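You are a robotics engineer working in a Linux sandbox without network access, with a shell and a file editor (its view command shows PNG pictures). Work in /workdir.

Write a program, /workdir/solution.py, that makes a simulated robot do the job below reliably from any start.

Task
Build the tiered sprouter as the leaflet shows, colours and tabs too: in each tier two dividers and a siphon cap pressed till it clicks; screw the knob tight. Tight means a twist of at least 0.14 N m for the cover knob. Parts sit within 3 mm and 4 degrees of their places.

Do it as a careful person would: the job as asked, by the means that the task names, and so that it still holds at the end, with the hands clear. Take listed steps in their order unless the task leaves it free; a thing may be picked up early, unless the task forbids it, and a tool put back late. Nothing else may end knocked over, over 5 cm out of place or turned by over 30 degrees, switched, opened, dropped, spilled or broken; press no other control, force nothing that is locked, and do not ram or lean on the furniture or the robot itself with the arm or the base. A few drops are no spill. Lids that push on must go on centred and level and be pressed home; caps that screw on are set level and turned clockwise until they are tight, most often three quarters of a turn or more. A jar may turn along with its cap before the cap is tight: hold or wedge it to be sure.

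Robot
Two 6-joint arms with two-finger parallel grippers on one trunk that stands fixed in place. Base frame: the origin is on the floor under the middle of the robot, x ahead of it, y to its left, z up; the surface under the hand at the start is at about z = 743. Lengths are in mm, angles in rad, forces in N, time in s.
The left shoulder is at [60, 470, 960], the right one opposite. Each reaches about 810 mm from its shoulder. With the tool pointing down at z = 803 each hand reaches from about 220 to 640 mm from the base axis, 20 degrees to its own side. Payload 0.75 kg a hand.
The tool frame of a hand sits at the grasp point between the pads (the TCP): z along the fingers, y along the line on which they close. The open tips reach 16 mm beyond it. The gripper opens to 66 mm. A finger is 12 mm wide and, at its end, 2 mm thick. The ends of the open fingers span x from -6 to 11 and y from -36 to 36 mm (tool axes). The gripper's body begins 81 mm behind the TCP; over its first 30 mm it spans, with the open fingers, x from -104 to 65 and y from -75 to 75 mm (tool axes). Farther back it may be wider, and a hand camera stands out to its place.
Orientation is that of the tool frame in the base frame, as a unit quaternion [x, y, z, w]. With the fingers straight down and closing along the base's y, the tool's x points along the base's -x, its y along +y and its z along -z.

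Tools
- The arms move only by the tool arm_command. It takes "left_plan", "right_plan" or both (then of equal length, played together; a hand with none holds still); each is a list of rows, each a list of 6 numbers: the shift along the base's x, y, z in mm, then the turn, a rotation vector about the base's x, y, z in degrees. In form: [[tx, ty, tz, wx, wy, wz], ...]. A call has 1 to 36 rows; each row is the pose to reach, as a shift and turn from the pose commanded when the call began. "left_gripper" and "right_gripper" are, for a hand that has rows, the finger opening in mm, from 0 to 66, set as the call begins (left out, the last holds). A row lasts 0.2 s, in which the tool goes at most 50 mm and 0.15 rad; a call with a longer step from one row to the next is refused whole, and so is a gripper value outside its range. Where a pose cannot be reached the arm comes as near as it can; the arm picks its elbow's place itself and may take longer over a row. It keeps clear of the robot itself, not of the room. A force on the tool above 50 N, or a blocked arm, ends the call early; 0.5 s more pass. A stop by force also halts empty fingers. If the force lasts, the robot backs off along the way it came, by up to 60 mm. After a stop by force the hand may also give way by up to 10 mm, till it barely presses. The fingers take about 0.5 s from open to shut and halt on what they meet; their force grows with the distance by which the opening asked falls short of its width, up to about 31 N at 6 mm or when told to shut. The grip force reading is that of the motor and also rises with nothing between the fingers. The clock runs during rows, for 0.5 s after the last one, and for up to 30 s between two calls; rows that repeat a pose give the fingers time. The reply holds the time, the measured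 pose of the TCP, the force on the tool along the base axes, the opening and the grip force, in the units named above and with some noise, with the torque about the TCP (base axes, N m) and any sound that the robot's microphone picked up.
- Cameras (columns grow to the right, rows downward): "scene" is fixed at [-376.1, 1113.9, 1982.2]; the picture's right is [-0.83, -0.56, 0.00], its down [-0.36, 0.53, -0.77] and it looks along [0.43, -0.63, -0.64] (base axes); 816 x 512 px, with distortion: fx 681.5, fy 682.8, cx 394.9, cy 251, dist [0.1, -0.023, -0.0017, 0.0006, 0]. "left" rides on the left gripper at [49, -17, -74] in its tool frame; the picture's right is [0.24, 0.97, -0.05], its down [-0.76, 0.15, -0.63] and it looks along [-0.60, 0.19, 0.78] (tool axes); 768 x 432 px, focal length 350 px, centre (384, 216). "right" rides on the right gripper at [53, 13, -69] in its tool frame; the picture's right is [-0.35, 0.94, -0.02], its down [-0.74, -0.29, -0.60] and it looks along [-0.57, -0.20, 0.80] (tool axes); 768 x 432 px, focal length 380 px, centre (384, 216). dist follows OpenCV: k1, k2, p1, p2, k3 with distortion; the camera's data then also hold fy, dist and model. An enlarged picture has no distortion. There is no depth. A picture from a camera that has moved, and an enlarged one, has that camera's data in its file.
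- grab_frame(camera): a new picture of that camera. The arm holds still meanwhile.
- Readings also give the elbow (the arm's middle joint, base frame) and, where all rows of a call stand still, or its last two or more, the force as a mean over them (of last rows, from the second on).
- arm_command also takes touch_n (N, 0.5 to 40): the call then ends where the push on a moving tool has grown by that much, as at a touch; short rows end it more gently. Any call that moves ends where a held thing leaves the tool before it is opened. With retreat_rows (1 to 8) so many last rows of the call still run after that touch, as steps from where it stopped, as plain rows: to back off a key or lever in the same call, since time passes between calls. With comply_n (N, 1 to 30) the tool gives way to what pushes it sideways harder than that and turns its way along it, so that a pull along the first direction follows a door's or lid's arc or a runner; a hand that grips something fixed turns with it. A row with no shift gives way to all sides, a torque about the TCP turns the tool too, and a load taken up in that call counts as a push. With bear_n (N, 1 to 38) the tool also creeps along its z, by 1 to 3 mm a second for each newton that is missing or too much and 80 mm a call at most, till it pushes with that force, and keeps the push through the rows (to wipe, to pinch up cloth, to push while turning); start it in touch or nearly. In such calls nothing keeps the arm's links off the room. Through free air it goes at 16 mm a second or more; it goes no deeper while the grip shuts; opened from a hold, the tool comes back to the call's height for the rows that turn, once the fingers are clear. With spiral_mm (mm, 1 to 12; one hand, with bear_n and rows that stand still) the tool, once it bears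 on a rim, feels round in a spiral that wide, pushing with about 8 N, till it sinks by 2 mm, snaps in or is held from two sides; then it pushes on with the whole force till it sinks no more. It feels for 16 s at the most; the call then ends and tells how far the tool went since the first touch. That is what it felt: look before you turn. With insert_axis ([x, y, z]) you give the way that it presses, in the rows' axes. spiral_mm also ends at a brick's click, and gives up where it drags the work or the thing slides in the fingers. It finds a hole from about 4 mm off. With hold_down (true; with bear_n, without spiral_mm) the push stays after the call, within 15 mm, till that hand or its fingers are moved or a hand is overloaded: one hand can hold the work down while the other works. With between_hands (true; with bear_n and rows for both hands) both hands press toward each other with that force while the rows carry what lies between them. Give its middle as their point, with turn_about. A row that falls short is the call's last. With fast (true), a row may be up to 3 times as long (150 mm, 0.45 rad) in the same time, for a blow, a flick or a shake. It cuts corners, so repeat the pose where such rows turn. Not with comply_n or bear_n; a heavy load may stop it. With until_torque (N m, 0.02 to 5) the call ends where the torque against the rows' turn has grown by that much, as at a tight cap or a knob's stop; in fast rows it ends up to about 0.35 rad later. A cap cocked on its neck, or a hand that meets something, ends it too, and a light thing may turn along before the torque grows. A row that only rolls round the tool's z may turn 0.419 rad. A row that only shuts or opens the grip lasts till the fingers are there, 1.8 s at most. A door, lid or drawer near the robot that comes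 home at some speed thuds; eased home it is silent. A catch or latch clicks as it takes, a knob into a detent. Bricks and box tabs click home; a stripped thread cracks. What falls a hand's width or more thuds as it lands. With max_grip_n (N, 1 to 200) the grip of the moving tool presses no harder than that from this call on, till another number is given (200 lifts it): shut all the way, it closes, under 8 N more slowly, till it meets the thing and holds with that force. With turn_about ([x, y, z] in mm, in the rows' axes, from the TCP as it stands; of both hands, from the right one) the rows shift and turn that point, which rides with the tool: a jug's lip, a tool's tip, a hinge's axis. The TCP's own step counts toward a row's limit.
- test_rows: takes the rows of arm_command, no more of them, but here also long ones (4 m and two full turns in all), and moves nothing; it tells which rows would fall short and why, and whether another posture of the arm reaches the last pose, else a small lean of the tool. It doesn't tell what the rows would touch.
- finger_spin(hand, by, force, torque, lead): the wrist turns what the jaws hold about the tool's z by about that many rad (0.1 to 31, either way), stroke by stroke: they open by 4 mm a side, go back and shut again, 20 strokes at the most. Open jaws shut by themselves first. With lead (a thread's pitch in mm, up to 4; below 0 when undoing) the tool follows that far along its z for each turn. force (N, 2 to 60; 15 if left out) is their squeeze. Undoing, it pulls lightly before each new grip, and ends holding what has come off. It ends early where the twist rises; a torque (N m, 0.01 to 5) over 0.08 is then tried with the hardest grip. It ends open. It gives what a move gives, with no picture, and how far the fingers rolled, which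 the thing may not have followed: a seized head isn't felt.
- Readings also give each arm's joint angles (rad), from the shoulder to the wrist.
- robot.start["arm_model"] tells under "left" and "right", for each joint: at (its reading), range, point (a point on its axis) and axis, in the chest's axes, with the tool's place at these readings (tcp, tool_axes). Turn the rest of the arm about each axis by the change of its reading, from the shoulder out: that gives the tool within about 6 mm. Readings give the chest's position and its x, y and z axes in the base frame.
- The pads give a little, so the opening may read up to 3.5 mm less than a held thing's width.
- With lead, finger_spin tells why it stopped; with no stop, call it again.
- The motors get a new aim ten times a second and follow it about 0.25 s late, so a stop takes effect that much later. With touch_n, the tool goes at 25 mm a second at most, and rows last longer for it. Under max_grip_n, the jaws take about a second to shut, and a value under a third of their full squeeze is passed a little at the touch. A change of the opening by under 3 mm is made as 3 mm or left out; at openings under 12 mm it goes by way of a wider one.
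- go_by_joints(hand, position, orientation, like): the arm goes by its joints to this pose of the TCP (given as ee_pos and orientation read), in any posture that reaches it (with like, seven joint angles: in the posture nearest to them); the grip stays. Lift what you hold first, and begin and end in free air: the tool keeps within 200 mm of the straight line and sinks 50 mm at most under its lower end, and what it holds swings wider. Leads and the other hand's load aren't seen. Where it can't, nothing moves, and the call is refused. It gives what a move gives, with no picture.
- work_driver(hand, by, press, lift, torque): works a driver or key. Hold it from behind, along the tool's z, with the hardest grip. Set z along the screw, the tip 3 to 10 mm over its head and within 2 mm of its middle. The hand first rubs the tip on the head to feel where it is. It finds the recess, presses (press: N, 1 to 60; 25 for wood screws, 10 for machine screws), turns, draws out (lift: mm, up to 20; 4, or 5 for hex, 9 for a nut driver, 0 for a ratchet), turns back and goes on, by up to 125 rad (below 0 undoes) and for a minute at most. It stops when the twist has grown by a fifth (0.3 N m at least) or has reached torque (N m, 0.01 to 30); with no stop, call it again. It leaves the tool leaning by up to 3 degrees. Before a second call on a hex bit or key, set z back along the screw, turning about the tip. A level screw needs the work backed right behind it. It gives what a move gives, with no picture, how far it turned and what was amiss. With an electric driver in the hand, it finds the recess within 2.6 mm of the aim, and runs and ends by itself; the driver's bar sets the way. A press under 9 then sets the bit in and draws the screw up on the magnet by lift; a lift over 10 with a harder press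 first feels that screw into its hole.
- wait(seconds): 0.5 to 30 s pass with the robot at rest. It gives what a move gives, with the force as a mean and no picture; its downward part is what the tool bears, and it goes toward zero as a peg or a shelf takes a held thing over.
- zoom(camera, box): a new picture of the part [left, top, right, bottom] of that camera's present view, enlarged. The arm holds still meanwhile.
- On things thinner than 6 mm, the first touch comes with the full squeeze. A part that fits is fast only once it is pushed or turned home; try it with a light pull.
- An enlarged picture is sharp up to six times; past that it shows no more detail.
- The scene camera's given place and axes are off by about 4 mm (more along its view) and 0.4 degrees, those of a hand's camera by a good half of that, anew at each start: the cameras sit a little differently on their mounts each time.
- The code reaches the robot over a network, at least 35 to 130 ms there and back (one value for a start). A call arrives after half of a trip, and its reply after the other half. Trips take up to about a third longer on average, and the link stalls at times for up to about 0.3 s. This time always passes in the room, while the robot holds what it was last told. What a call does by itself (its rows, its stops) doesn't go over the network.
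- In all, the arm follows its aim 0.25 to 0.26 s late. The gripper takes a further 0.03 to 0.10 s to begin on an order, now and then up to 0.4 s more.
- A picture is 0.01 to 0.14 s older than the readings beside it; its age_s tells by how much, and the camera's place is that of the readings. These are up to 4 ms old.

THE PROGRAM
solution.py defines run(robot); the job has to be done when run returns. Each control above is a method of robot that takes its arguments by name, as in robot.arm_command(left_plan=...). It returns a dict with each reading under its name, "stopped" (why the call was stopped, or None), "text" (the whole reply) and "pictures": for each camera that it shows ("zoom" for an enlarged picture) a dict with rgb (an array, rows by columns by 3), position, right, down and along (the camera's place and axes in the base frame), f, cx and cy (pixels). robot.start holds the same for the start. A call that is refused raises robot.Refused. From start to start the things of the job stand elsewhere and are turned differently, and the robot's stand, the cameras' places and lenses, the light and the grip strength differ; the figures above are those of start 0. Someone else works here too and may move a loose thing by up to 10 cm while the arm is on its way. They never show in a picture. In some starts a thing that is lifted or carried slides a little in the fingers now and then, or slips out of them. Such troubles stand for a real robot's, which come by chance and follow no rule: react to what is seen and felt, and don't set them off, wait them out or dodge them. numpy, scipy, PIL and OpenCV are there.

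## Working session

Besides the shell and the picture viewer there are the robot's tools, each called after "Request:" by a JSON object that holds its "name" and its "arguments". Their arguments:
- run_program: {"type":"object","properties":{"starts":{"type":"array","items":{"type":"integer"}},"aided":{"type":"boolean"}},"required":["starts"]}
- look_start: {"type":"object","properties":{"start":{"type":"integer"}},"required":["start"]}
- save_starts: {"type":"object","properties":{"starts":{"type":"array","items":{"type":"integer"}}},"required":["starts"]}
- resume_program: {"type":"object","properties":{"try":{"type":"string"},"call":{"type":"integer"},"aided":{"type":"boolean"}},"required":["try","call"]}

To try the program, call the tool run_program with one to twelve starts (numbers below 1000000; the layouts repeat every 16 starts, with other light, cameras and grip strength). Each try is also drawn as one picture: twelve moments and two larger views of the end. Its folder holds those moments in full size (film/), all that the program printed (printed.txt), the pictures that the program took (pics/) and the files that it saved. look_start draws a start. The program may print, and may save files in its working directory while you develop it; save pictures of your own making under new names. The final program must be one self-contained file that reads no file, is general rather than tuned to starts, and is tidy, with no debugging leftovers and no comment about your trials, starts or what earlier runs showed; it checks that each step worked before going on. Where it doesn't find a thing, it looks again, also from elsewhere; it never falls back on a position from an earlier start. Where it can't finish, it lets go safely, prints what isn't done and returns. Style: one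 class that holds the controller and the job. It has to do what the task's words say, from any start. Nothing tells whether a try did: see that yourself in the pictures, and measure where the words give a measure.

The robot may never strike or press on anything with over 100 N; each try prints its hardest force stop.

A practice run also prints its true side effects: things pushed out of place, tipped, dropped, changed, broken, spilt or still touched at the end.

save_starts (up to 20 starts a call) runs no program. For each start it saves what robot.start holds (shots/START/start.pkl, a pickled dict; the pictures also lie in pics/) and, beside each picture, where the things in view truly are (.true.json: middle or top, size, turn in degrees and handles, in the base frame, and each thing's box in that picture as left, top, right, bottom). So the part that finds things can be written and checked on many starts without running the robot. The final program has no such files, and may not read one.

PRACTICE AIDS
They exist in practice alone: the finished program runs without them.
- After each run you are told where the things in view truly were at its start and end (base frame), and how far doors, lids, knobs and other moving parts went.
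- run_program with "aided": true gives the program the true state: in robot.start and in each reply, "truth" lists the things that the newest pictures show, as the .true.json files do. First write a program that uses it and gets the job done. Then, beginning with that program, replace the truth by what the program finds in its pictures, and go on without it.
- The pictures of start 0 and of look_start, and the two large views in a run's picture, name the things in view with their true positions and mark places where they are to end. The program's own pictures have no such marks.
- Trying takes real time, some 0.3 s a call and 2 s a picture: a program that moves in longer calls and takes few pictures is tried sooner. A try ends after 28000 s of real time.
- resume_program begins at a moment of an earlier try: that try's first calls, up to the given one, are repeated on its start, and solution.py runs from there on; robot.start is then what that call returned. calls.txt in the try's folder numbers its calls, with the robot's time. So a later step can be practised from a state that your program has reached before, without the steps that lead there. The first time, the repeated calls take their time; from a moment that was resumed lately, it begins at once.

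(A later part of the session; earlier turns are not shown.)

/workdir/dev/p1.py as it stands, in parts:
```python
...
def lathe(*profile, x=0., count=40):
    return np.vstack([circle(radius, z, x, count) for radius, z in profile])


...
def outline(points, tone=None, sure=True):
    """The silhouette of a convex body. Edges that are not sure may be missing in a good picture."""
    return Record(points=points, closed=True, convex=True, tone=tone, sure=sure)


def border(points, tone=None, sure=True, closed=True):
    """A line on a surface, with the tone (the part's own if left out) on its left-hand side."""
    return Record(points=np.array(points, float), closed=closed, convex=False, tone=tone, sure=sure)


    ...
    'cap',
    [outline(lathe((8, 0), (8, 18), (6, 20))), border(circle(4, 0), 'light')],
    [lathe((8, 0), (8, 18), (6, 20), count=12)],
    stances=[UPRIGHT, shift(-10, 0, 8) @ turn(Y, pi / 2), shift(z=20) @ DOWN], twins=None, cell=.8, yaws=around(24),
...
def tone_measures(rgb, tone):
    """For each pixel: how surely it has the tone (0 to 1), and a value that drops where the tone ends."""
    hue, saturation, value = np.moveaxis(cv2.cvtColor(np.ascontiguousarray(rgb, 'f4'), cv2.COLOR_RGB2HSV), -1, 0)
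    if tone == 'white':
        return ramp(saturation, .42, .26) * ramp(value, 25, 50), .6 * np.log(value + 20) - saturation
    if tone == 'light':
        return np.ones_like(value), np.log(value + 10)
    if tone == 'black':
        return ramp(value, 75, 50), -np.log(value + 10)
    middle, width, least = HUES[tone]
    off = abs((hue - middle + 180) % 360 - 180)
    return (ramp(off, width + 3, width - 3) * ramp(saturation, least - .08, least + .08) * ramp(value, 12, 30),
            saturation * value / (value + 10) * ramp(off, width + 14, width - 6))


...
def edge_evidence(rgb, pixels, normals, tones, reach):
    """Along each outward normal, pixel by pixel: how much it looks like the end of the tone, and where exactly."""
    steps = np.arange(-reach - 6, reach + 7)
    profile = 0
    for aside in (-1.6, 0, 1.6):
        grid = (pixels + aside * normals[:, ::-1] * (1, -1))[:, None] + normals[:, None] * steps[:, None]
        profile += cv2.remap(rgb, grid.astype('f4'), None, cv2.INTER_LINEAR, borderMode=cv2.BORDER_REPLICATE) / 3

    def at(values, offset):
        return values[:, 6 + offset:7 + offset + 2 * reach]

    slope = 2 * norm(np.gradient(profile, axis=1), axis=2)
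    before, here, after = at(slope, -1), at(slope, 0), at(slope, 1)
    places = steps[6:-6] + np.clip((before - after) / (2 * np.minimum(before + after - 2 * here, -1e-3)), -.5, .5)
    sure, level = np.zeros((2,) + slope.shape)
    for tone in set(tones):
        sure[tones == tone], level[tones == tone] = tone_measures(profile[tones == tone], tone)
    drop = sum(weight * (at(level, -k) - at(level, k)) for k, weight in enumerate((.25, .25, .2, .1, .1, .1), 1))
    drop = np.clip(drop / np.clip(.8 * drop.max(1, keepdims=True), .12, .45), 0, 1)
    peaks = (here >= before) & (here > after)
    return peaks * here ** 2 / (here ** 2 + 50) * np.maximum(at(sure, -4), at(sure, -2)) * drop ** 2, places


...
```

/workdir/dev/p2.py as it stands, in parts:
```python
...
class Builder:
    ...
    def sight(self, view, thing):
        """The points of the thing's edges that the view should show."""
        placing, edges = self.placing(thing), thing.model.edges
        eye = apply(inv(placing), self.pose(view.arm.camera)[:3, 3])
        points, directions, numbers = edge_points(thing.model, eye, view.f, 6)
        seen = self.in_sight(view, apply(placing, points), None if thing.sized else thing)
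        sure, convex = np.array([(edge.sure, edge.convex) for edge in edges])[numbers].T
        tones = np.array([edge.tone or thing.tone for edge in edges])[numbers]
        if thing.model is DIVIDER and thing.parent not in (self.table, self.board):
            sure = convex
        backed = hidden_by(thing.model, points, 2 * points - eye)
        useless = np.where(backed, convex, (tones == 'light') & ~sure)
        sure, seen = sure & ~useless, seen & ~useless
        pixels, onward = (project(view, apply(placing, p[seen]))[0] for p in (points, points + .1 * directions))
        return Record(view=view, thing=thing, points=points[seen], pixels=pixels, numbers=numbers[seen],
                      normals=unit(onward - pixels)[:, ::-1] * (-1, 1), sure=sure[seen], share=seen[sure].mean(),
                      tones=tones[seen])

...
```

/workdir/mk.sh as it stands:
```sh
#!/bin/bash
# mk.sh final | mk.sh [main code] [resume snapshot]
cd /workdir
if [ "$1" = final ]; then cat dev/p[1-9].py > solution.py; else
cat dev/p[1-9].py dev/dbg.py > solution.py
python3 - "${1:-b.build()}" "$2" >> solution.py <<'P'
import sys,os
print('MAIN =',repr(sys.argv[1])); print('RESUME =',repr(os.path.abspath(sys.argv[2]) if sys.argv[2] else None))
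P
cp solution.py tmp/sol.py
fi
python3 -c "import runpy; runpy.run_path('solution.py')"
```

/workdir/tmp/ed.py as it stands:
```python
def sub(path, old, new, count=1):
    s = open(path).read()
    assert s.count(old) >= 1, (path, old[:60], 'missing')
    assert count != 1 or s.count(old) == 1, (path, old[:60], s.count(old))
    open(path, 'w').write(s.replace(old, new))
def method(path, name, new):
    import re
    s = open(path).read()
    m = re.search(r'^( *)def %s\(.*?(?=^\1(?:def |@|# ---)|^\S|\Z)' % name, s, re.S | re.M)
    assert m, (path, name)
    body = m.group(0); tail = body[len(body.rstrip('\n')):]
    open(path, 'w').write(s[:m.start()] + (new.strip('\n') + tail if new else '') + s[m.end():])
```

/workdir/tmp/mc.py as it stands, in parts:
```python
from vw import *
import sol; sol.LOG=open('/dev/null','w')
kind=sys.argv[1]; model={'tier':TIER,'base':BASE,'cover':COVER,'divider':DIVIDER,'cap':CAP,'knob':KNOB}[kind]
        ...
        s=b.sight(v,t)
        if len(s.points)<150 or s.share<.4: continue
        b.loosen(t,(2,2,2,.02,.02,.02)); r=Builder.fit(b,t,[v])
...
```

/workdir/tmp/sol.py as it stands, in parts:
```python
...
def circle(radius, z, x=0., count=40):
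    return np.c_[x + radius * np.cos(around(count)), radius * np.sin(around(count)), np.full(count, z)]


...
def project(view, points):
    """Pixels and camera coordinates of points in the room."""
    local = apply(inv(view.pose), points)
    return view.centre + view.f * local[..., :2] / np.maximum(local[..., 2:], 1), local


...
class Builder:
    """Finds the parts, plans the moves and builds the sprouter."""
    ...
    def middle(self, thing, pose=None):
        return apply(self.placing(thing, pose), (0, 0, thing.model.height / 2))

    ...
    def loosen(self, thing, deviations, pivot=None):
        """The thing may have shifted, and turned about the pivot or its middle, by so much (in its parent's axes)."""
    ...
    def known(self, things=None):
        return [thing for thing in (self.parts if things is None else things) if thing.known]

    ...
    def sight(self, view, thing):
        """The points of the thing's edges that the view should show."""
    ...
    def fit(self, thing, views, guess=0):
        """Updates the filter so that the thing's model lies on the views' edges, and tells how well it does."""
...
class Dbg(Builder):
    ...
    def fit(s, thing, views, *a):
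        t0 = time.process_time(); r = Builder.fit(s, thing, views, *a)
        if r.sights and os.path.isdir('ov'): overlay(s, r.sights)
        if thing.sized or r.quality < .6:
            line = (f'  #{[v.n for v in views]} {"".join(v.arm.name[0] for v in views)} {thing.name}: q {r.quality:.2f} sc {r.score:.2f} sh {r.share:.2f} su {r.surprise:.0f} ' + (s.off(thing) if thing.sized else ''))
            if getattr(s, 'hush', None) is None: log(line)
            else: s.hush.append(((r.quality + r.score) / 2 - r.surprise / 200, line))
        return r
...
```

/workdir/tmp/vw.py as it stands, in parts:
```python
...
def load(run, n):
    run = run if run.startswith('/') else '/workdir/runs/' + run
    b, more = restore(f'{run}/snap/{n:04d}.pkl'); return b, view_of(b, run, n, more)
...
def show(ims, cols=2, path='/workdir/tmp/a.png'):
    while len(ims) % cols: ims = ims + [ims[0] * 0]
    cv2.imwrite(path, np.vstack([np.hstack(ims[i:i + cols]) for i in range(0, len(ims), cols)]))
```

```bash
cd /workdir && head -120 runs/021_start0/log.txt | cut -c1-170
```

```text
#127 t=0 cpu=0 add . green tier [-24.0, 0.0, 8.0]
    plan divider 1: right cost 2.0 tilts 0 0 w 4.0 goal [373.  26. 790.] lean 0 yaw 151 cpu 0.0
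    plan divider 2: right cost 2.0 tilts 0 0 w 4.0 goal [373.  26. 790.] lean 0 yaw 151 cpu 0.0
    plan divider 3: right cost 2.3 tilts 8 8 w 4.0 goal [373.  26. 790.] lean 0 yaw 151 cpu 0.0
    plan divider 4: right cost 2.3 tilts 8 8 w 4.0 goal [373.  26. 790.] lean 0 yaw 151 cpu 0.0
    plan divider 5: right cost 2.2 tilts 8 8 w 4.0 goal [373.  26. 790.] lean 0 yaw 151 cpu 0.0
    plan divider 6: right cost 2.0 tilts 0 0 w 4.0 goal [373.  26. 790.] lean 0 yaw 151 cpu 0.0
#127 t=0 cpu=1 view_from left [351.94, 37.97, 811.44] 310 40 -0.98
#128 t=235 cpu=1 pick .
  #[130] r divider 6: q 0.71 sc 0.88 sh 1.00 su 2 at [ 418. -414.  766.] err [1.4 0.2 1.7] yaw -0.4 tilt 0.0/0
    glide x1 off [ 0.3  0.3 -0.7] [0.1 0.5 0.2] F [ 2.3 -0.2  2.4] w 17.2
  #[132] r divider 6: q 0.73 sc 0.86 sh 1.00 su 1 at [ 419. -414.  765.] err [2.1 0.4 1.3] yaw -0.4 tilt 0.1/0
    glide x1 off [ 0.3  0.6 -0.5] [ 0.1 -0.1 -0.3] F [ 2.5 -0.2  2.6] w 17.2
    #134 grip (0,) w 3.0 N 31.0 F [-0.2 -0.1  1.8]
    glide x1 off [-1.   0.2 -1.1] [ 0.1 -0.3  0. ] F [ 3.8  0.9 -3.9] w 3.0
#135 t=245 cpu=1 seat .
  #[136] l green tier: q 0.60 sc 0.80 sh 0.63 su 2 at [343.  42. 801.] err [1.3 0.4 1.1] yaw 0.1 tilt 0.2/0
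  #[138, 139] lr divider 6: q 0.98 sc 0.84 sh 0.85 su 0 at [371.  27. 854.] err [ 2.3 -0.1  1.4] yaw 0.3 tilt 0.7/0
  #[138, 139] lr green tier: q 0.70 sc 0.81 sh 0.48 su 3 at [344.  42. 801.] err [1.5 0.2 1.1] yaw -0.0 tilt 0.2/0
    watch True off [ 1.3 -0.  53.6] [-0.1  0.4  0.4] inhand [ 0.3 -0.1 -0.3  0.5 -0.2 -0. ]
#139 t=250 cpu=1 thread . 32 [0.0, 0.0, 0.0]
    glide x2 off [-0.5  0.3  0.6] [ 0.2 -0.1 -0.1] F [ 7.4 11.1 -1.1] w 3.0
  #[142, 143] lr divider 6: q 0.97 sc 0.84 sh 0.84 su 0 at [372.  27. 840.] err [ 1.7 -0.3  1.9] yaw -0.1 tilt 0.3/0
  #[142, 143] lr green tier: q 0.68 sc 0.80 sh 0.55 su 2 at [344.  42. 801.] err [1.5 0.2 1.1] yaw -0.0 tilt 0.2/0
    watch True off [ 0.6 -0.1 38.6] [-0.2 -0.1 -0.1] inhand [ 0.2 -0.1 -0.2  0.5 -0.3 -0. ]
    glide x1 off [ 0.6 -0.1 -1.4] [ 0.  -0.2 -0. ] F [-6.1 -9.5 -0.6] w 3.0
    glide x1 off [ 0.4 -0.3 -1.9] [-0.2  0.1 -0.1] F [ -8.  -11.9  -0.9] w 3.0
    glide x1 off [ 0.2  0.1 -1.5] [-0.2  0.1 -0.1] F [ 5.4  9.3 -1.2] w 3.0
    glide x1 off [-0.5 -0.6 -0.8] [-0.2  0.1 -0.1] F [ 7.  11.8 -0.6] w 3.0
  #[148, 149] lr divider 6: q 0.90 sc 0.84 sh 0.84 su 0 at [372.  26. 827.] err [ 1.6 -0.2  1.4] yaw 0.0 tilt 0.3/0
  #[148, 149] lr green tier: q 0.67 sc 0.81 sh 0.54 su 2 at [344.  42. 801.] err [ 1.6 -0.1  1.1] yaw -0.0 tilt 0.3/0
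    watch True off [ 0.5  0.5 26.1] [ 0.1 -0.1  0.1] inhand [-0.  -0.  -0.1  0.4 -0.6 -0.2]
#149 t=259 cpu=2 thread . 18 [0.0, 0.0, 0.0]
    glide x1 off [-0.2  0.5  1.2] [ 0.2 -0.   0.1] F [1.8 3.9 2.8] w 3.0
  #[151, 152] lr divider 6: q 0.94 sc 0.84 sh 0.82 su 1 at [372.  27. 826.] err [2.  0.5 2.1] yaw 0.0 tilt 0.2/0
  #[151, 152] lr green tier: q 0.68 sc 0.81 sh 0.54 su 2 at [343.  42. 801.] err [ 1.5 -0.3  1.1] yaw -0.1 tilt 0.3/0
    watch True off [ 0.4 -0.6 24.8] [-0.1 -0.1  0.1] inhand [-0.  -0.  -0.   0.4 -0.6 -0.2]
    glide x1 off [ 0.1 -0.4 -0.7] [-0.3  0.1  0.1] F [-4.4 -6.6  1.1] w 3.0
    glide x1 off [-0.3 -0.9 -1.6] [-0.5  0.3 -0.2] F [-1.2 -1.3  0.6] w 3.0
    glide x1 off [-0.4  0.3 -0.6] [-0.2  0.3  0.2] F [-2.9 -5.1 -1.1] w 3.0
    glide x1 off [ 0.   0.3 -0.7] [-0.1  0.2  0.2] F [2.6 3.9 1. ] w 3.0
    glide x1 off [-0.5 -1.  -3.2] [-0.   0.1 -0.2] F [ 1.4  3.  -0.1] w 3.0
  #[158, 159] lr divider 6: q 0.91 sc 0.92 sh 0.76 su 0 at [371.  25. 811.] err [ 1.5 -0.4  1.9] yaw -0.3 tilt 0.3/0
  #[158, 159] lr green tier: q 0.58 sc 0.77 sh 0.53 su 4 at [343.  41. 801.] err [ 2.1 -0.6  1.1] yaw 0.7 tilt 0.3/0
    watch True off [-0.2  0.8  9.6] [ 0.1 -0.1 -0. ] inhand [-0.   0.  -0.1  0.4 -0.7 -0.2]
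    glide x1 off [0.3 0.5 0.4] [ 0.1  0.1 -0.1] F [-1.1 -3.8  1. ] w 3.0
#160 t=270 cpu=2 let_go . green tier [372.0, 25.0, 789.0] [0.7, 0.7, 0.7, 0.01, 0.01, 0.01]
    #162 grip (np.float64(16.976679422071044),) w 16.8 N 0.1 F [-2.7 -6.5 -0.3]
    glide x1 off [-0.8 -0.5 -1. ] [-0.1  0.1  0. ] F [-1.4 -1.8 -3.3] w 16.8
    #164 grip (66.0,) w 66.0 N 0.1 F [ 3.1  5.4 -2.2]
  #[165, 166] lr divider 6: q 0.82 sc 0.96 sh 0.95 su 2 at [371.  25. 801.] err [ 2.5 -0.   0.9] yaw 0.5 tilt 0.4/0
  #[165, 166] lr green tier: q 0.63 sc 0.77 sh 0.57 su 5 at [343.  41. 801.] err [ 2.  -0.7  1. ] yaw 0.6 tilt 0.2/0
    watch True off [ 0.2  0.3 -0. ] [ 0.1  0.3 -0.3] inhand [ 0.2  0.3 -0.   0.1  0.3 -0.3]
#166 t=276 cpu=2 add . green tier [24.0, 0.0, 8.0]
    plan divider 1: right cost 1.9 tilts 0 0 w 4.0 goal [330.  49. 789.] lean 0 yaw 151 cpu 0.0
    plan divider 2: right cost 1.9 tilts 0 0 w 4.0 goal [330.  49. 789.] lean 0 yaw 151 cpu 0.0
    plan divider 3: right cost 2.2 tilts 0 0 w 4.0 goal [330.  49. 789.] lean 0 yaw 151 cpu 0.0
    plan divider 4: right cost 2.3 tilts 0 0 w 4.0 goal [330.  49. 789.] lean 0 yaw 151 cpu 0.0
    plan divider 5: right cost 2.2 tilts 0 0 w 4.0 goal [330.  49. 789.] lean 0 yaw 151 cpu 0.0
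#166 t=276 cpu=3 park right
#167 t=282 cpu=3 view_from left [350.73, 36.9, 810.94] 310 40 -0.98
#168 t=283 cpu=3 pick .
  #[170] r divider 2: q 0.95 sc 0.97 sh 1.00 su 1 at [ 420. -367.  765.] err [1.3 0.2 1.2] yaw 0.4 tilt 0.0/0
    glide x3 off [ 0.   0.3 -0.6] [-0.1  0.1  0.1] F [4.  0.5 2.1] w 16.8
  #[174] r divider 2: q 0.90 sc 0.95 sh 1.00 su 0 at [ 420. -367.  765.] err [1.3 0.1 1. ] yaw 0.3 tilt 0.0/0
    glide x1 off [-0.4  0.  -0.4] [-0.3  0.7 -0.2] F [0.4 0.7 2.7] w 16.8
    #176 grip (0,) w 3.0 N 31.1 F [2.8 1.6 4.5]
    glide x1 off [-2.5 -0.4 -2.9] [-0.1  0.2 -0. ] F [-0.4  0.1 -3.5] w 3.0
#177 t=295 cpu=3 seat .
  #[178] l green tier: q 0.58 sc 0.78 sh 0.63 su 1 at [343.  41. 801.] err [ 1.6 -0.5  0.8] yaw 0.6 tilt 0.2/0
  #[180, 181] lr divider 2: q 0.88 sc 0.82 sh 0.84 su 0 at [328.  51. 856.] err [ 2.4 -0.3  0.3] yaw -0.5 tilt 1.1/1
  #[180, 181] lr green tier: q 0.71 sc 0.80 sh 0.55 su 2 at [343.  42. 801.] err [ 1.7 -0.5  0.8] yaw 0.5 tilt 0.2/0
    watch True off [ 1.8 -1.2 55.7] [-1.   0.4  0.1] inhand [-0.7 -0.  -0.7  0.4 -0.4  0.1]
#181 t=300 cpu=3 thread . 32 [0.0, 0.0, 0.0]
    glide x2 off [0.9 0.6 0.1] [0.3 0.  0. ] F [0.4 0.9 2. ] w 3.0
  #[184, 185] lr divider 2: q 0.75 sc 0.62 sh 0.82 su 6 at [331.  50. 840.] err [ 1.6 -0.4  1.9] yaw -0.5 tilt 1.7/1
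  #[184, 185] lr green tier: q 0.69 sc 0.77 sh 0.51 su 3 at [343.  41. 801.] err [ 1.8 -0.5  0.8] yaw 0.6 tilt 0.2/0
    watch True off [-0.3 -1.6 39.3] [-1.8 -0.4 -0.1] inhand [-1.  -0.  -1.9  0.3 -1.8  0.1]
    glide x2 off [0.4 1.  1.4] [ 0.3  0.3 -0.1] F [-5.9 -9.7 -0.9] w 3.0
  #[188, 189] lr divider 2: q 0.74 sc 0.68 sh 0.83 su 3 at [330.  50. 841.] err [ 2.2 -0.1  3. ] yaw -0.5 tilt 0.9/1
  #[188, 189] lr green tier: q 0.73 sc 0.79 sh 0.50 su 2 at [343.  42. 801.] err [ 1.7 -0.5  0.8] yaw 0.6 tilt 0.2/0
    watch True off [-0.1 -1.3 40. ] [-0.9 -0.7 -0.1] inhand [-1.1 -0.  -2.4  0.2 -2.4  0.2]
    glide x1 off [-0.6 -0.7 -2.1] [ 0.2  0.9 -0.1] F [ -5.  -10.5  -0.1] w 3.0
    glide x1 off [ 0.4 -2.  -2.3] [-0.4  0.8  0.1] F [-2.3 -5.5  0.9] w 3.0
    glide x1 off [-0.8 -0.7  1.6] [ 0.2  0.9 -0.2] F [ 3.5  8.5 -1.9] w 3.0
    glide x1 off [ 1.1  1.1 -0.1] [0.6 0.4 0.1] F [2.2 4.2 1.9] w 3.0
    glide x1 off [ 0.1 -0.   0.5] [ 0.3  0.7 -0.1] F [-0.6  0.   0.4] w 3.0
    glide x1 off [-1.  -1.1  4. ] [ 0.2  1.  -0.2] F [1.3 2.5 7.4] w 3.0
  #[196, 197] lr divider 2: q 0.94 sc 0.82 sh 0.82 su 3 at [328.  48. 829.] err [ 2.2 -0.   0.3] yaw -0.4 tilt 3.7/4
  #[196, 197] lr green tier: q 0.68 sc 0.76 sh 0.49 su 2 at [343.  42. 801.] err [1.8 0.  0.8] yaw 0.5 tilt 0.2/0
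    watch True off [ 0.8  2.8 28.5] [ 3.6 -0.6  0.2] inhand [-0.4  0.  -0.1  0.4  0.9 -0.1]
  #197 thread FAILED
#197 t=316 cpu=4 thread . 32 [0.0, 0.0, 0.0]
    glide x2 off [-0.8 -2.  -1.1] [-0.4  0.8  0.1] F [ 0.2  1.4 -3. ] w 3.0
  #[200, 201] lr divider 2: q 0.95 sc 0.81 sh 0.83 su 0 at [328.  47. 837.] err [1.4 0.4 1.2] yaw -0.4 tilt 0.7/1
  #[200, 201] lr green tier: q 0.41 sc 0.71 sh 0.51 su 4 at [343.  42. 801.] err [ 1.6 -0.2  0.8] yaw 0.6 tilt 0.2/0
    watch True off [-0.1  2.3 36.2] [ 0.7 -0.4 -0.1] inhand [-0.4 -0.  -0.3  0.4  0.8 -0. ]
    glide x1 off [ 0.4  0.2 -0.9] [0.1 0.4 0.3] F [2.2 3.6 1.5] w 3.0
    glide x1 off [-0.2 -0.7  0.6] [0.2 0.4 0.1] F [2.8 5.6 1.9] w 3.0
  #[204, 205] lr divider 2: q 0.94 sc 0.82 sh 0.83 su 0 at [329.  49. 829.] err [ 2.1 -0.4  0.5] yaw -0.3 tilt 0.2/1
  #[204, 205] lr green tier: q 0.57 sc 0.73 sh 0.49 su 1 at [343.  42. 801.] err [ 1.5 -0.4  0.8] yaw 0.6 tilt 0.2/0
    watch True off [ 0.   0.5 27.7] [ 0.  -0.4  0.1] inhand [-0.4  0.  -0.5  0.4  0.8 -0.1]
#205 t=323 cpu=5 thread . 18 [0.0, 0.0, 0.0]
    glide x1 off [ 0.1 -0.9 -0.2] [ 0.1  0.5 -0.1] F [-0.5 -0.3  2.2] w 3.0
  #[207, 208] lr divider 2: q 0.94 sc 0.82 sh 0.80 su 1 at [329.  48. 824.] err [ 2.4 -0.9  0.2] yaw -0.5 tilt 0.4/1
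  #[207, 208] lr green tier: q 0.51 sc 0.73 sh 0.49 su 2 at [343.  41. 801.] err [ 1.6 -0.6  0.9] yaw 0.6 tilt 0.2/0
    watch True off [ 0.1  0.7 23.6] [ 0.3 -0.5 -0.1] inhand [-0.3  0.  -0.4  0.4  0.9 -0.1]
    glide x1 off [-0.5 -0.5 -0.6] [-0.1  0.6 -0.1] F [-3.1 -5.9  0.9] w 3.0
    glide x1 off [0.  0.4 0. ] [ 0.1  0.5 -0.1] F [-0.8  0.7  2. ] w 3.0
    glide x1 off [-0.  -0.1  1.6] [ 0.4  0.4 -0.1] F [2.5 4.4 2.5] w 3.0
  #[212, 213] lr divider 2: q 0.91 sc 0.88 sh 0.75 su 0 at [330.  49. 815.] err [ 1.5 -0.1  1.4] yaw -0.5 tilt 0.3/1
  #[212, 213] lr green tier: q 0.51 sc 0.72 sh 0.48 su 1 at [342.  41. 801.] err [ 1.4 -0.5  0.9] yaw 0.8 tilt 0.2/0
    watch True off [-0.2 -0.1 14.4] [-0.1 -0.5 -0.3] inhand [-0.3  0.  -0.3  0.4  0.8 -0. ]
    glide x1 off [-0.2 -0.4 -0.5] [-0.   0.7 -0. ] F [-5.4 -9.7  4.2] w 3.0
#214 t=332 cpu=5 let_go . green tier [329.0, 49.0, 789.0] [0.7, 0.7, 0.7, 0.01, 0.01, 0.01]
    #216 grip (np.float64(16.977913338957844),) w 16.8 N 0.1 F [-3.9 -8.8  0.3]
    glide x1 off [-0.3 -0.4 -0.5] [-0.2  0.1 -0.5] F [-1.6 -2.9 -3.4] w 16.8
    #218 grip (66.0,) w 66.0 N 0.1 F [-1.3 -1.6 -3.9]
  #[219, 220] lr divider 2: q 0.80 sc 0.97 sh 0.56 su 2 at [329.  49. 800.] err [3.2 0.8 0.1] yaw -0.3 tilt 0.5/0
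  #[219, 220] lr green tier: q 0.71 sc 0.78 sh 0.41 su 4 at [342.  41. 801.] err [1.7 0.2 0.9] yaw -0.0 tilt 0.2/0
```

```bash
cd /workdir && sed -n 120,215p runs/021_start0/log.txt | cut -c1-170; ls runs/021_start0/pics | sed -n 40,70p | tr '\n' ' '
```

```text
  #[219, 220] lr green tier: q 0.71 sc 0.78 sh 0.41 su 4 at [342.  41. 801.] err [1.7 0.2 0.9] yaw -0.0 tilt 0.2/0
    watch True off [ 0.3  0.4 -0.5] [ 0.1  0.3 -0. ] inhand [ 0.3  0.4 -0.5  0.1  0.3 -0. ]
#220 t=338 cpu=5 add ['siphon cap 1', 'siphon cap 2', 'siphon cap 3'] green tier [50.0, 0.0, 10.0]
#220 t=338 cpu=5 inspect siphon cap 1
#220 t=338 cpu=5 view_from left [338.47, 427.88, 767.54] 170 62 -0.15
  #[222] l siphon cap 1: q 0.56 sc 0.60 sh 0.74 su 16 at [337. 426. 766.] err [-1.4 -2.4  7. ] tilt 11.1/89
  #[222] l siphon cap 1: q 0.94 sc 0.95 sh 1.00 su 0 at [341. 425. 759.] err [ 2.6 -2.9 -0.4] tilt 90.0/89
  #[222] l siphon cap 1: q 0.26 sc 0.33 sh 1.00 su 5 at [335. 426. 767.] err [-3.1 -2.   7.8] tilt 174.0/89
  #[222] l siphon cap 1: q 0.70 sc 0.76 sh 0.79 su 3 at [339. 426. 759.] err [ 1.3 -2.3  0.3] tilt 94.7/89
#222 t=341 cpu=6 inspect siphon cap 2
#222 t=341 cpu=6 view_from left [488.53, 395.57, 754.89] 170 62 -0.17
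  #[224] l siphon cap 2: q 0.65 sc 0.69 sh 0.73 su 36 at [485. 393. 764.] err [ 1.4 -2.1  4.7] tilt 17.1/89
  #[224] l siphon cap 2: q 0.92 sc 0.94 sh 1.00 su 0 at [487. 392. 760.] err [ 3.2 -3.1  1. ] tilt 89.9/89
  #[224] l siphon cap 2: q 0.44 sc 0.47 sh 1.00 su 33 at [485. 392. 762.] err [ 1.3 -2.6  3.5] tilt 163.8/89
  #[224] l siphon cap 2: q 0.69 sc 0.75 sh 0.80 su 1 at [486. 392. 761.] err [ 2.3 -3.5  1.5] tilt 93.4/89
#224 t=344 cpu=6 inspect siphon cap 3
#224 t=344 cpu=6 view_from left [482.55, 460.02, 759.79] 170 62 -0.02
  #[226] l siphon cap 3: q 0.39 sc 0.47 sh 0.72 su 56 at [481. 459. 756.] err [ 4.1 -2.3 -2.8] tilt 20.7/89
  #[226] l siphon cap 3: q 0.64 sc 0.68 sh 1.00 su 1 at [478. 457. 764.] err [ 1.  -3.6  5.5] tilt 89.5/89
  #[226] l siphon cap 3: q 0.24 sc 0.28 sh 1.00 su 4 at [480. 460. 762.] err [ 3.  -0.9  2.8] tilt 174.7/89
  #[226] l siphon cap 3: q 0.87 sc 0.90 sh 0.80 su 1 at [480. 458. 761.] err [ 2.8 -3.3  2. ] tilt 88.3/89
#226 t=346 cpu=6 restage siphon cap 1
    plan siphon cap 1: left cost 4.1 tilts 37 44 w 15.9 goal [396. 416. 754.] lean 8 yaw 60 cpu 0.4
#226 t=346 cpu=7 pick .
  #[228] l siphon cap 1: q 0.94 sc 0.96 sh 0.81 su 1 at [340. 426. 759.] err [ 1.7 -2.3  0.2] tilt 90.0/89
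    glide x1 off [-0.2 -0.6 -0.7] [-0.9  0.  -0.1] F [ 2.7 -0.7  2. ] w 30.0
  #[230] l siphon cap 1: q 0.93 sc 0.95 sh 0.81 su 0 at [340. 426. 759.] err [ 1.8 -1.9  0.4] tilt 89.9/89
    glide x3 off [-0.9  0.4  0.8] [-0.2  0.1 -0.3] F [-2.7  0.7  9.3] w 30.0
    #234 grip (0,) w 14.9 N 30.9 F [ 1.5 -1.   8.5]
    glide x1 off [-0.9  0.3 -1.7] [0.4 0.6 0.5] F [ 2.5 -0.8 -4.3] w 14.9
#235 t=359 cpu=7 set_down . [396.0, 416.0, 753.0]
  #[237] l siphon cap 1: q 0.82 sc 0.90 sh 0.34 su 2 at [397. 413. 783.] err [ 1.5 -1.   2.4] tilt 7.7/8
    glide x1 off [ 0.3 -0.5 -1.1] [-0.2 -0.1 -0. ] F [ 0.7 -1.5  1.8] w 14.9
    glide x1 off [ 0.8 -0.5  2.4] [-0.6 -0.5  0. ] F [-1.7 -1.5  8.7] w 14.9
#239 t=368 cpu=7 let_go . frame 7 [396.0, 416.0, 753.0] [3.0, 3.0, 1.5, 0.0, 0.0, 0.05]
    #241 grip (np.float64(29.913606610506342),) w 30.0 N 0.0 F [-0.9  1.  -0.6]
    glide x1 off [-0.2 -0.5 -0.7] [-0.1  0.   0.2] F [ 3.7 -2.5 -4.2] w 30.0
    #243 grip (66.0,) w 66.0 N 0.0 F [-2.   0.9 -0.2]
  #[244] l siphon cap 1: q 0.90 sc 0.91 sh 0.46 su 0 at [397. 415. 763.] err [ 0.7 -1.   0.9] tilt 0.0/0
    plan siphon cap 1: left cost 1.7 tilts 0 0 w 15.9 goal [306.  61. 791.] lean 0 yaw -29 cpu 0.0
#244 t=375 cpu=7 view_from right [349.55, 36.91, 810.71] 310 40 1.05
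#245 t=378 cpu=7 pick .
  #[247] l siphon cap 1: q 0.78 sc 0.82 sh 0.72 su 1 at [397. 414. 763.] err [ 1.  -2.3  0.8] tilt 0.1/0
    glide x2 off [-0.1  0.4 -1.3] [-0.2  0.1  0.2] F [ 3.  -0.6 -4.3] w 30.0
  #[250] l siphon cap 1: q 0.84 sc 0.87 sh 0.73 su 0 at [397. 414. 763.] err [ 1.1 -2.1  0.7] tilt 0.1/0
    glide x3 off [0.5 0.1 0.1] [-0.2  0.4 -0. ] F [1.4 0.9 1.4] w 30.0
    #254 grip (0,) w 15.2 N 31.0 F [ 2.4 -0.3  1.2]
    glide x1 off [-1.1  0.2 -1.4] [-0.1 -0.2 -0. ] F [ 2.1 -0.9 -4.9] w 15.2
#255 t=393 cpu=7 seat .
  #[256] r green tier: q 0.93 sc 0.91 sh 0.65 su 1 at [342.  41. 801.] err [1.9 0.1 0.7] yaw -0.2 tilt 0.2/0
  #[258, 259] rl siphon cap 1: q 0.71 sc 0.79 sh 0.36 su 6 at [304.  66. 831.] err [ 2.2  1.4 -0.9] tilt 4.3/0
  #[258, 259] rl green tier: q 0.80 sc 0.77 sh 0.55 su 12 at [342.  41. 801.] err [ 2.  -0.1  0.7] yaw -0.3 tilt 0.1/0
    watch True off [ 3.4 -3.  31.6] [-0.7  7.2  0.3] inhand [ 0.5 -0.1 -1.  -0.6 -7.4 -0. ]
#259 t=398 cpu=8 thread . 12 [0.0, 0.0, 0.0]
    glide x1 off [-0.2 -0.7  0.5] [-0.2 -0.2 -0.1] F [-6.1  7.9  1.2] w 15.2
  #[261, 262] rl siphon cap 1: q 0.76 sc 0.84 sh 0.40 su 1 at [306.  60. 819.] err [1.2 0.2 1. ] tilt 0.9/7
  #[261, 262] rl green tier: q 0.89 sc 0.82 sh 0.50 su 6 at [342.  41. 801.] err [ 1.8 -0.1  0.8] yaw -0.2 tilt 0.2/0
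    watch True off [-0.7  0.6 18.4] [-0.3  0.8 -0.4] inhand [ 0.5 -0.1 -1.4 -0.9 -8.2 -0. ]
    glide x1 off [ 0.8  0.7 -0.4] [ 0.4 -1.   0.2] F [-4.5  7.6 -0.4] w 15.2
    glide x1 off [ 0.5 -0.5 -0.5] [ 0.3 -0.7 -0.2] F [-5.2  7.8  0.8] w 15.2
    glide x1 off [ 0.3 -0.2  0.7] [ 0.4 -0.7  0.2] F [-1.   2.   1.1] w 15.2
    glide x1 off [ 0.8 -1.5  4.5] [ 0.1 -0.5  0.1] F [-5.5  9.   7.2] w 15.2
  #[267, 268] rl siphon cap 1: q 0.44 sc 0.47 sh 0.39 su 12 at [309.  58. 812.] err [ 2.9 -0.7  1.2] tilt 10.5/7
  searched  #[267, 268] rl siphon cap 1: q 0.43 sc 0.49 sh 0.41 su 6 at [308.  58. 812.] err [ 2.3 -0.7  1.3] tilt 13.7/7
    watch False off [-1.7  0.8 11.4] [-0.3  0.4  0.1] inhand [ 0.5 -0.1 -1.4 -0.9 -8.2 -0. ]
  #268 thread FAILED
#268 t=406 cpu=9 thread . 12 [0.0, 0.0, 0.0]
    glide x2 off [-0.3 -0.3  0.1] [ 0.3 -0.4 -0.1] F [-1.2  1.8  2.2] w 15.2
  #[271, 272] rl siphon cap 1: q 0.78 sc 0.85 sh 0.43 su 1 at [306.  61. 819.] err [ 0.7 -0.2  0.9] tilt 0.6/8
  #[271, 272] rl green tier: q 0.90 sc 0.83 sh 0.50 su 1 at [342.  41. 801.] err [ 1.9 -0.2  0.8] yaw -0.1 tilt 0.2/0
    watch True off [ 0.3  0.1 18.2] [-0.4  0.4 -0.2] inhand [ 0.5 -0.1 -1.6 -0.8 -8.4 -0. ]
    glide x1 off [-0.4  0.1 -1.7] [ 0.3 -0.5 -0.1] F [-0.8  0.8  1.9] w 15.2
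    glide x1 off [ 0.9 -1.4  4.6] [-0.1 -0.8 -0. ] F [-0.8  2.3  4.9] w 15.2
  #[275, 276] rl siphon cap 1: q 0.44 sc 0.48 sh 0.39 su 13 at [309.  58. 812.] err [ 3.1 -0.7  1.3] tilt 11.7/7
  searched  #[275, 276] rl siphon cap 1: q 0.46 sc 0.51 sh 0.43 su 3 at [309.  58. 813.] err [ 2.7 -0.9  1.6] tilt 13.4/7
    watch False off [-1.8  0.7 11.5] [-0.3  0.8 -0. ] inhand [ 0.5 -0.1 -1.6 -0.8 -8.4 -0. ]
  #276 thread FAILED
#276 t=413 cpu=10 thread . 12 [0.0, 1.0, 0.0]
    glide x2 off [0.6 0.9 0.5] [ 0.2 -0.2  0. ] F [-1.8  1.5  1. ] w 15.2
  #[279, 280] rl siphon cap 1: q 0.78 sc 0.85 sh 0.43 su 0 at [307.  63. 819.] err [ 1.2 -0.2  1.1] tilt 0.3/8
  #[279, 280] rl green tier: q 0.91 sc 0.84 sh 0.51 su 1 at [342.  41. 801.] err [ 1.9 -0.2  0.9] yaw -0.1 tilt 0.2/0
    watch True off [ 0.  -2.3 18.5] [-0.3  0.2 -0.1] inhand [ 0.5 -0.1 -1.7 -0.8 -8.6  0. ]
    glide x1 off [-0.2 -0.5  0.7] [-0.3 -0.3 -0.1] F [-1.2  1.   1.3] w 15.2
    glide x1 off [-0.2 -0.4  0.2] [-0.2 -0.2 -0. ] F [0.  0.9 2.1] w 15.2
    glide x1 off [ 0.6 -1.3  3.5] [-0.1 -0.5 -0.2] F [-1.9  1.8  6.4] w 15.2
  #[284, 285] rl siphon cap 1: q 0.34 sc 0.42 sh 0.39 su 14 at [309.  60. 811.] err [ 2.5 -1.1  1.1] tilt 13.2/8
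  searched  #[284, 285] rl siphon cap 1: q 0.38 sc 0.46 sh 0.39 su 4 at [309.  60. 811.] err [ 2.6 -1.3  1.1] tilt 13.8/8
    watch False off [-1.3 -0.4 10.4] [-0.1  0.5 -0.2] inhand [ 0.5 -0.1 -1.7 -0.8 -8.6  0. ]
  #285 thread FAILED
#285 t=422 cpu=11 thread . 12 [0.0, -1.0, 0.0]
    glide x2 off [ 0.8 -1.5  0.4] [-0.7  0.1  0.1] F [-5.4  7.6  0.8] w 15.2
  #[288, 289] rl siphon cap 1: q 0.81 sc 0.87 sh 0.43 su 0 at [306.  58. 819.] err [ 1.4 -0.1  0.8] tilt 0.8/8
  #[288, 289] rl green tier: q 0.91 sc 0.82 sh 0.50 su 34 at [342.  42. 801.] err [ 1.9 -1.   0.9] yaw -0.2 tilt 0.2/0
  #[288, 289] rl green tier: q 0.91 sc 0.83 sh 0.50 su 1 at [342.  42. 801.] err [ 1.9 -0.6  0.9] yaw -0.3 tilt 0.2/0
    watch True off [-2.5  4.  18.2] [0.6 0.3 0.3] inhand [ 0.5 -0.1 -1.6 -0.8 -8.6  0. ]
    glide x2 off [ 0.1 -1.2  0.6] [-0.1  0.3  0.2] F [ 1.9 -3.   1.4] w 15.2
215_zoom.png 216_right.json 216_right.png 219_zoom.json 219_zoom.png 220_right.json 220_right.png 223_zoom.json 223_zoom.png 224_right.json 224_right.png 232_zoom.json 232_zoom.png 233_right.json 233_right.png 236_zoom.json 236_zoom.png 237_zoom.json 237_zoom.png 240_zoom.json 240_zoom.png 241_right.json 241_right.png 243_zoom.json 243_zoom.png 244_right.json 244_right.png 248_zoom.json 248_zoom.png 249_right.json 249_right.png 
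```

```bash
cd /workdir/tmp && cat > cp.py <<'E'
from vw import *
import sol; sol.LOG=open('/dev/null','w')
run=sys.argv[1]; kind=sys.argv[2]; ims=[]
for n in map(int,sys.argv[3:]):
    b,v=load(run,n)
    cands=[t for t in b.known() if t.name.startswith(kind)]
    t=min(cands,key=lambda t:norm(project(v,b.middle(t))[0]-np.array(v.size)/2))
    px,loc=project(v,b.middle(t)); r=v.f/loc[2]*t.model.radius*1.6
    if os.environ.get('FIT'): b.loosen(t,(2,2,2,.01,.01,.01)); Builder.fit(b,t,[v])
    k=400/(2*r); M=np.array([[k,0,200-k*px[0]],[0,k,200-k*px[1]]])
    im=cv2.warpAffine((255*np.clip(v.rgb[...,::-1]/255,0,1)**.6).astype('u1'),M,(400,400),flags=cv2.INTER_CUBIC)
    if os.environ.get('FIT'):
        for p in b.sight(v,t).pixels: cv2.circle(im,tuple(((M@[*p,1])*16).astype(int).tolist()),14,(255,80,0),-1,cv2.LINE_AA,4)
    cv2.putText(im,f'{n} {v.arm.name} {v.f/loc[2]:.1f}px/mm',(5,15),0,.5,(255,255,255)); ims.append(im)
show(ims,4)
E
python3 cp.py 021_start0 siphon 222 224 226 230 237 244 247 250 258 259 261 262
```

```text
(no output)
```

View /workdir/tmp/a.png

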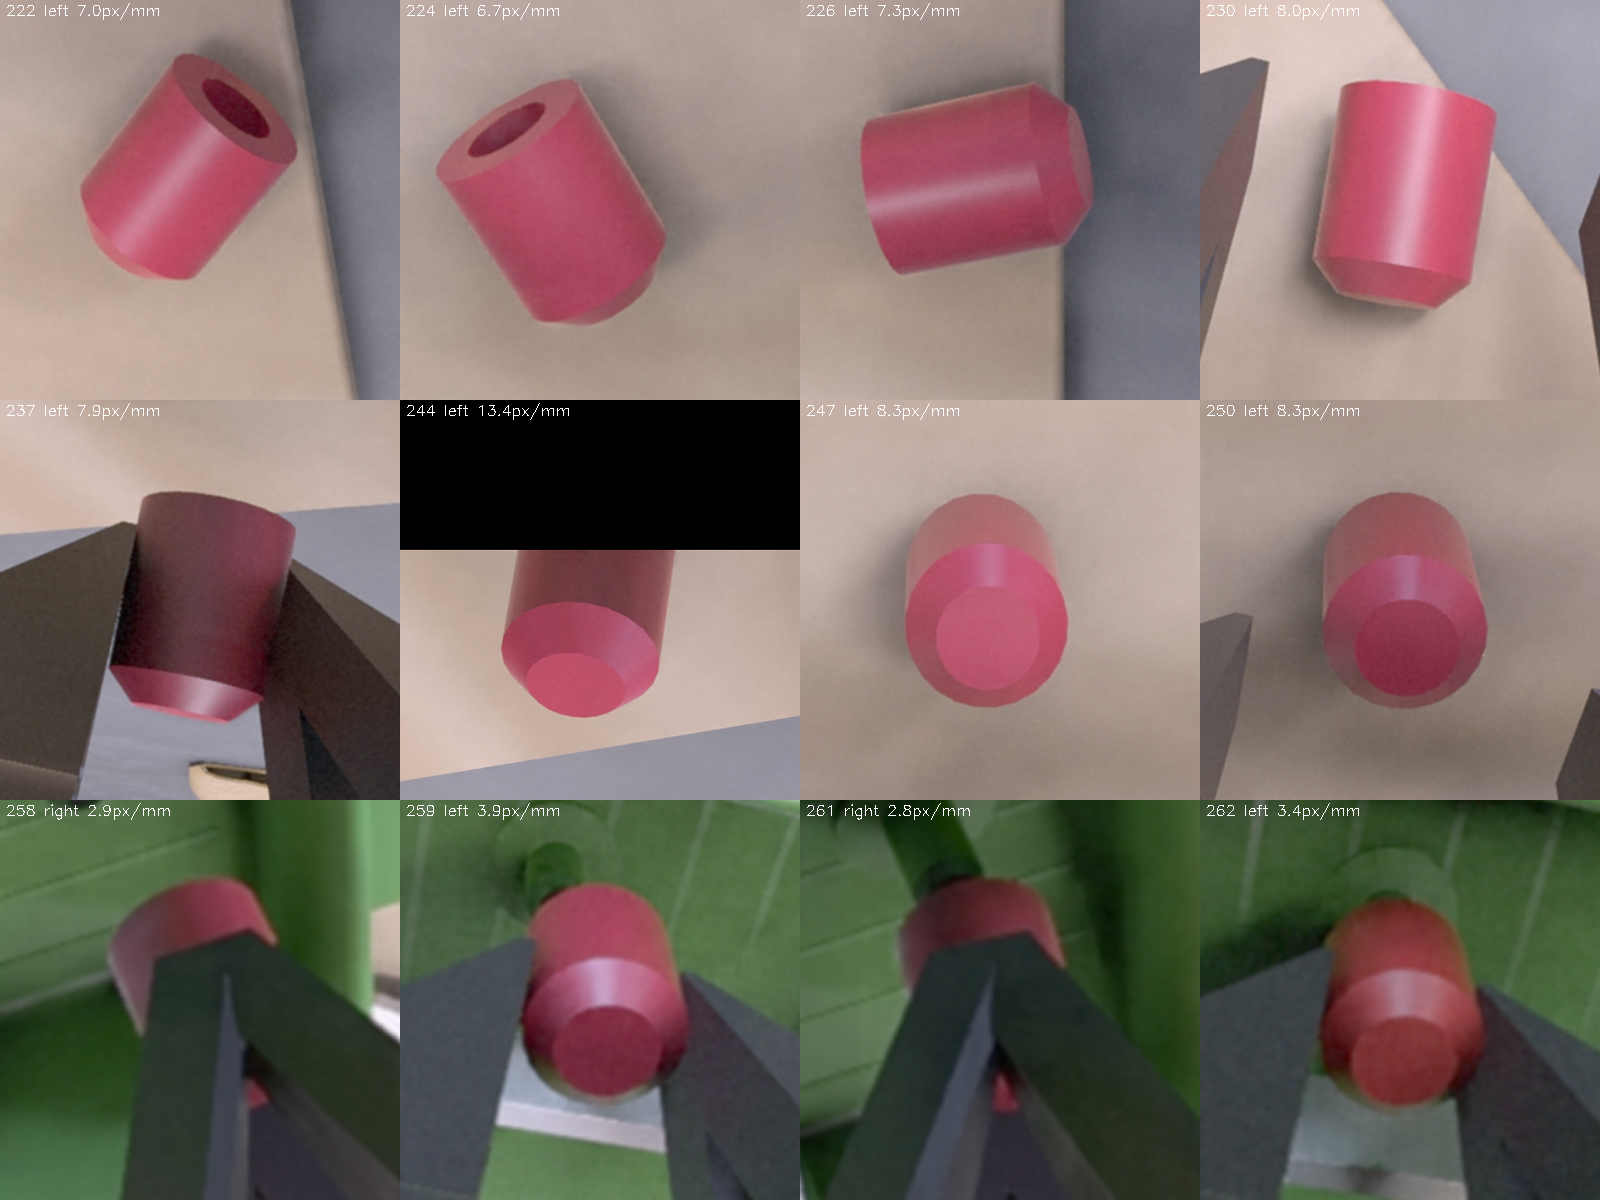

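```bash
cd /workdir && cat > tmp/e.py <<'E'
import sys; sys.path.insert(0,'/workdir/tmp')
from ed import *
p='dev/p1.py'
sub(p,"""    [outline(lathe((8, 0), (8, 18), (6, 20))), border(circle(4, 0), 'light')],
    [lathe((8, 0), (8, 18), (6, 20), count=12)],""","""    [outline(lathe((8, 0), (8, 17), (5, 20))), border(circle(4.2, 0), 'light'), border(circle(5, 20), 'crease', False),
     border(circle(8, 17), 'crease', False)],
    [lathe((8, 0), (8, 17), (5, 20), count=12)],""")
sub(p,"if tone == 'light':","if tone in ('light', 'crease'):")
sub(p,"    drop = np.clip(drop / np.clip","    drop[tones == 'crease'] = abs(drop[tones == 'crease'])\n    drop = np.clip(drop / np.clip")
sub('dev/p2.py',"(tones == 'light') & ~sure","np.isin(tones, ('light', 'crease')) & ~sure")
E
python3 tmp/e.py && ./mk.sh && cd tmp && sed -i 's/if len(s.points)<150 or/if len(s.points)<(150 if model.twins is not None else 40) or/' mc.py && python3 mc.py cap 021_start0 014_start113 014_start114 014_start115 014_start116; FIT=1 python3 cp.py 021_start0 siphon 222 224 226 230 237 244 247 250 259 262 267 268
```

```text
10 views [0.71 0.85 0.16]
per edge: top out, top z, bottom out, bottom z | sd
[[ 0.   -0.   -0.11  0.02  0.01  0.01  0.09  0.18]
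 [ 0.11  0.05  0.    0.    0.18  0.23  1.    1.  ]
 [ 0.05  0.09  0.    0.    0.05  0.18  1.    1.  ]
 [ 0.14  0.04  0.    0.    0.11  0.13  1.    1.  ]]
```

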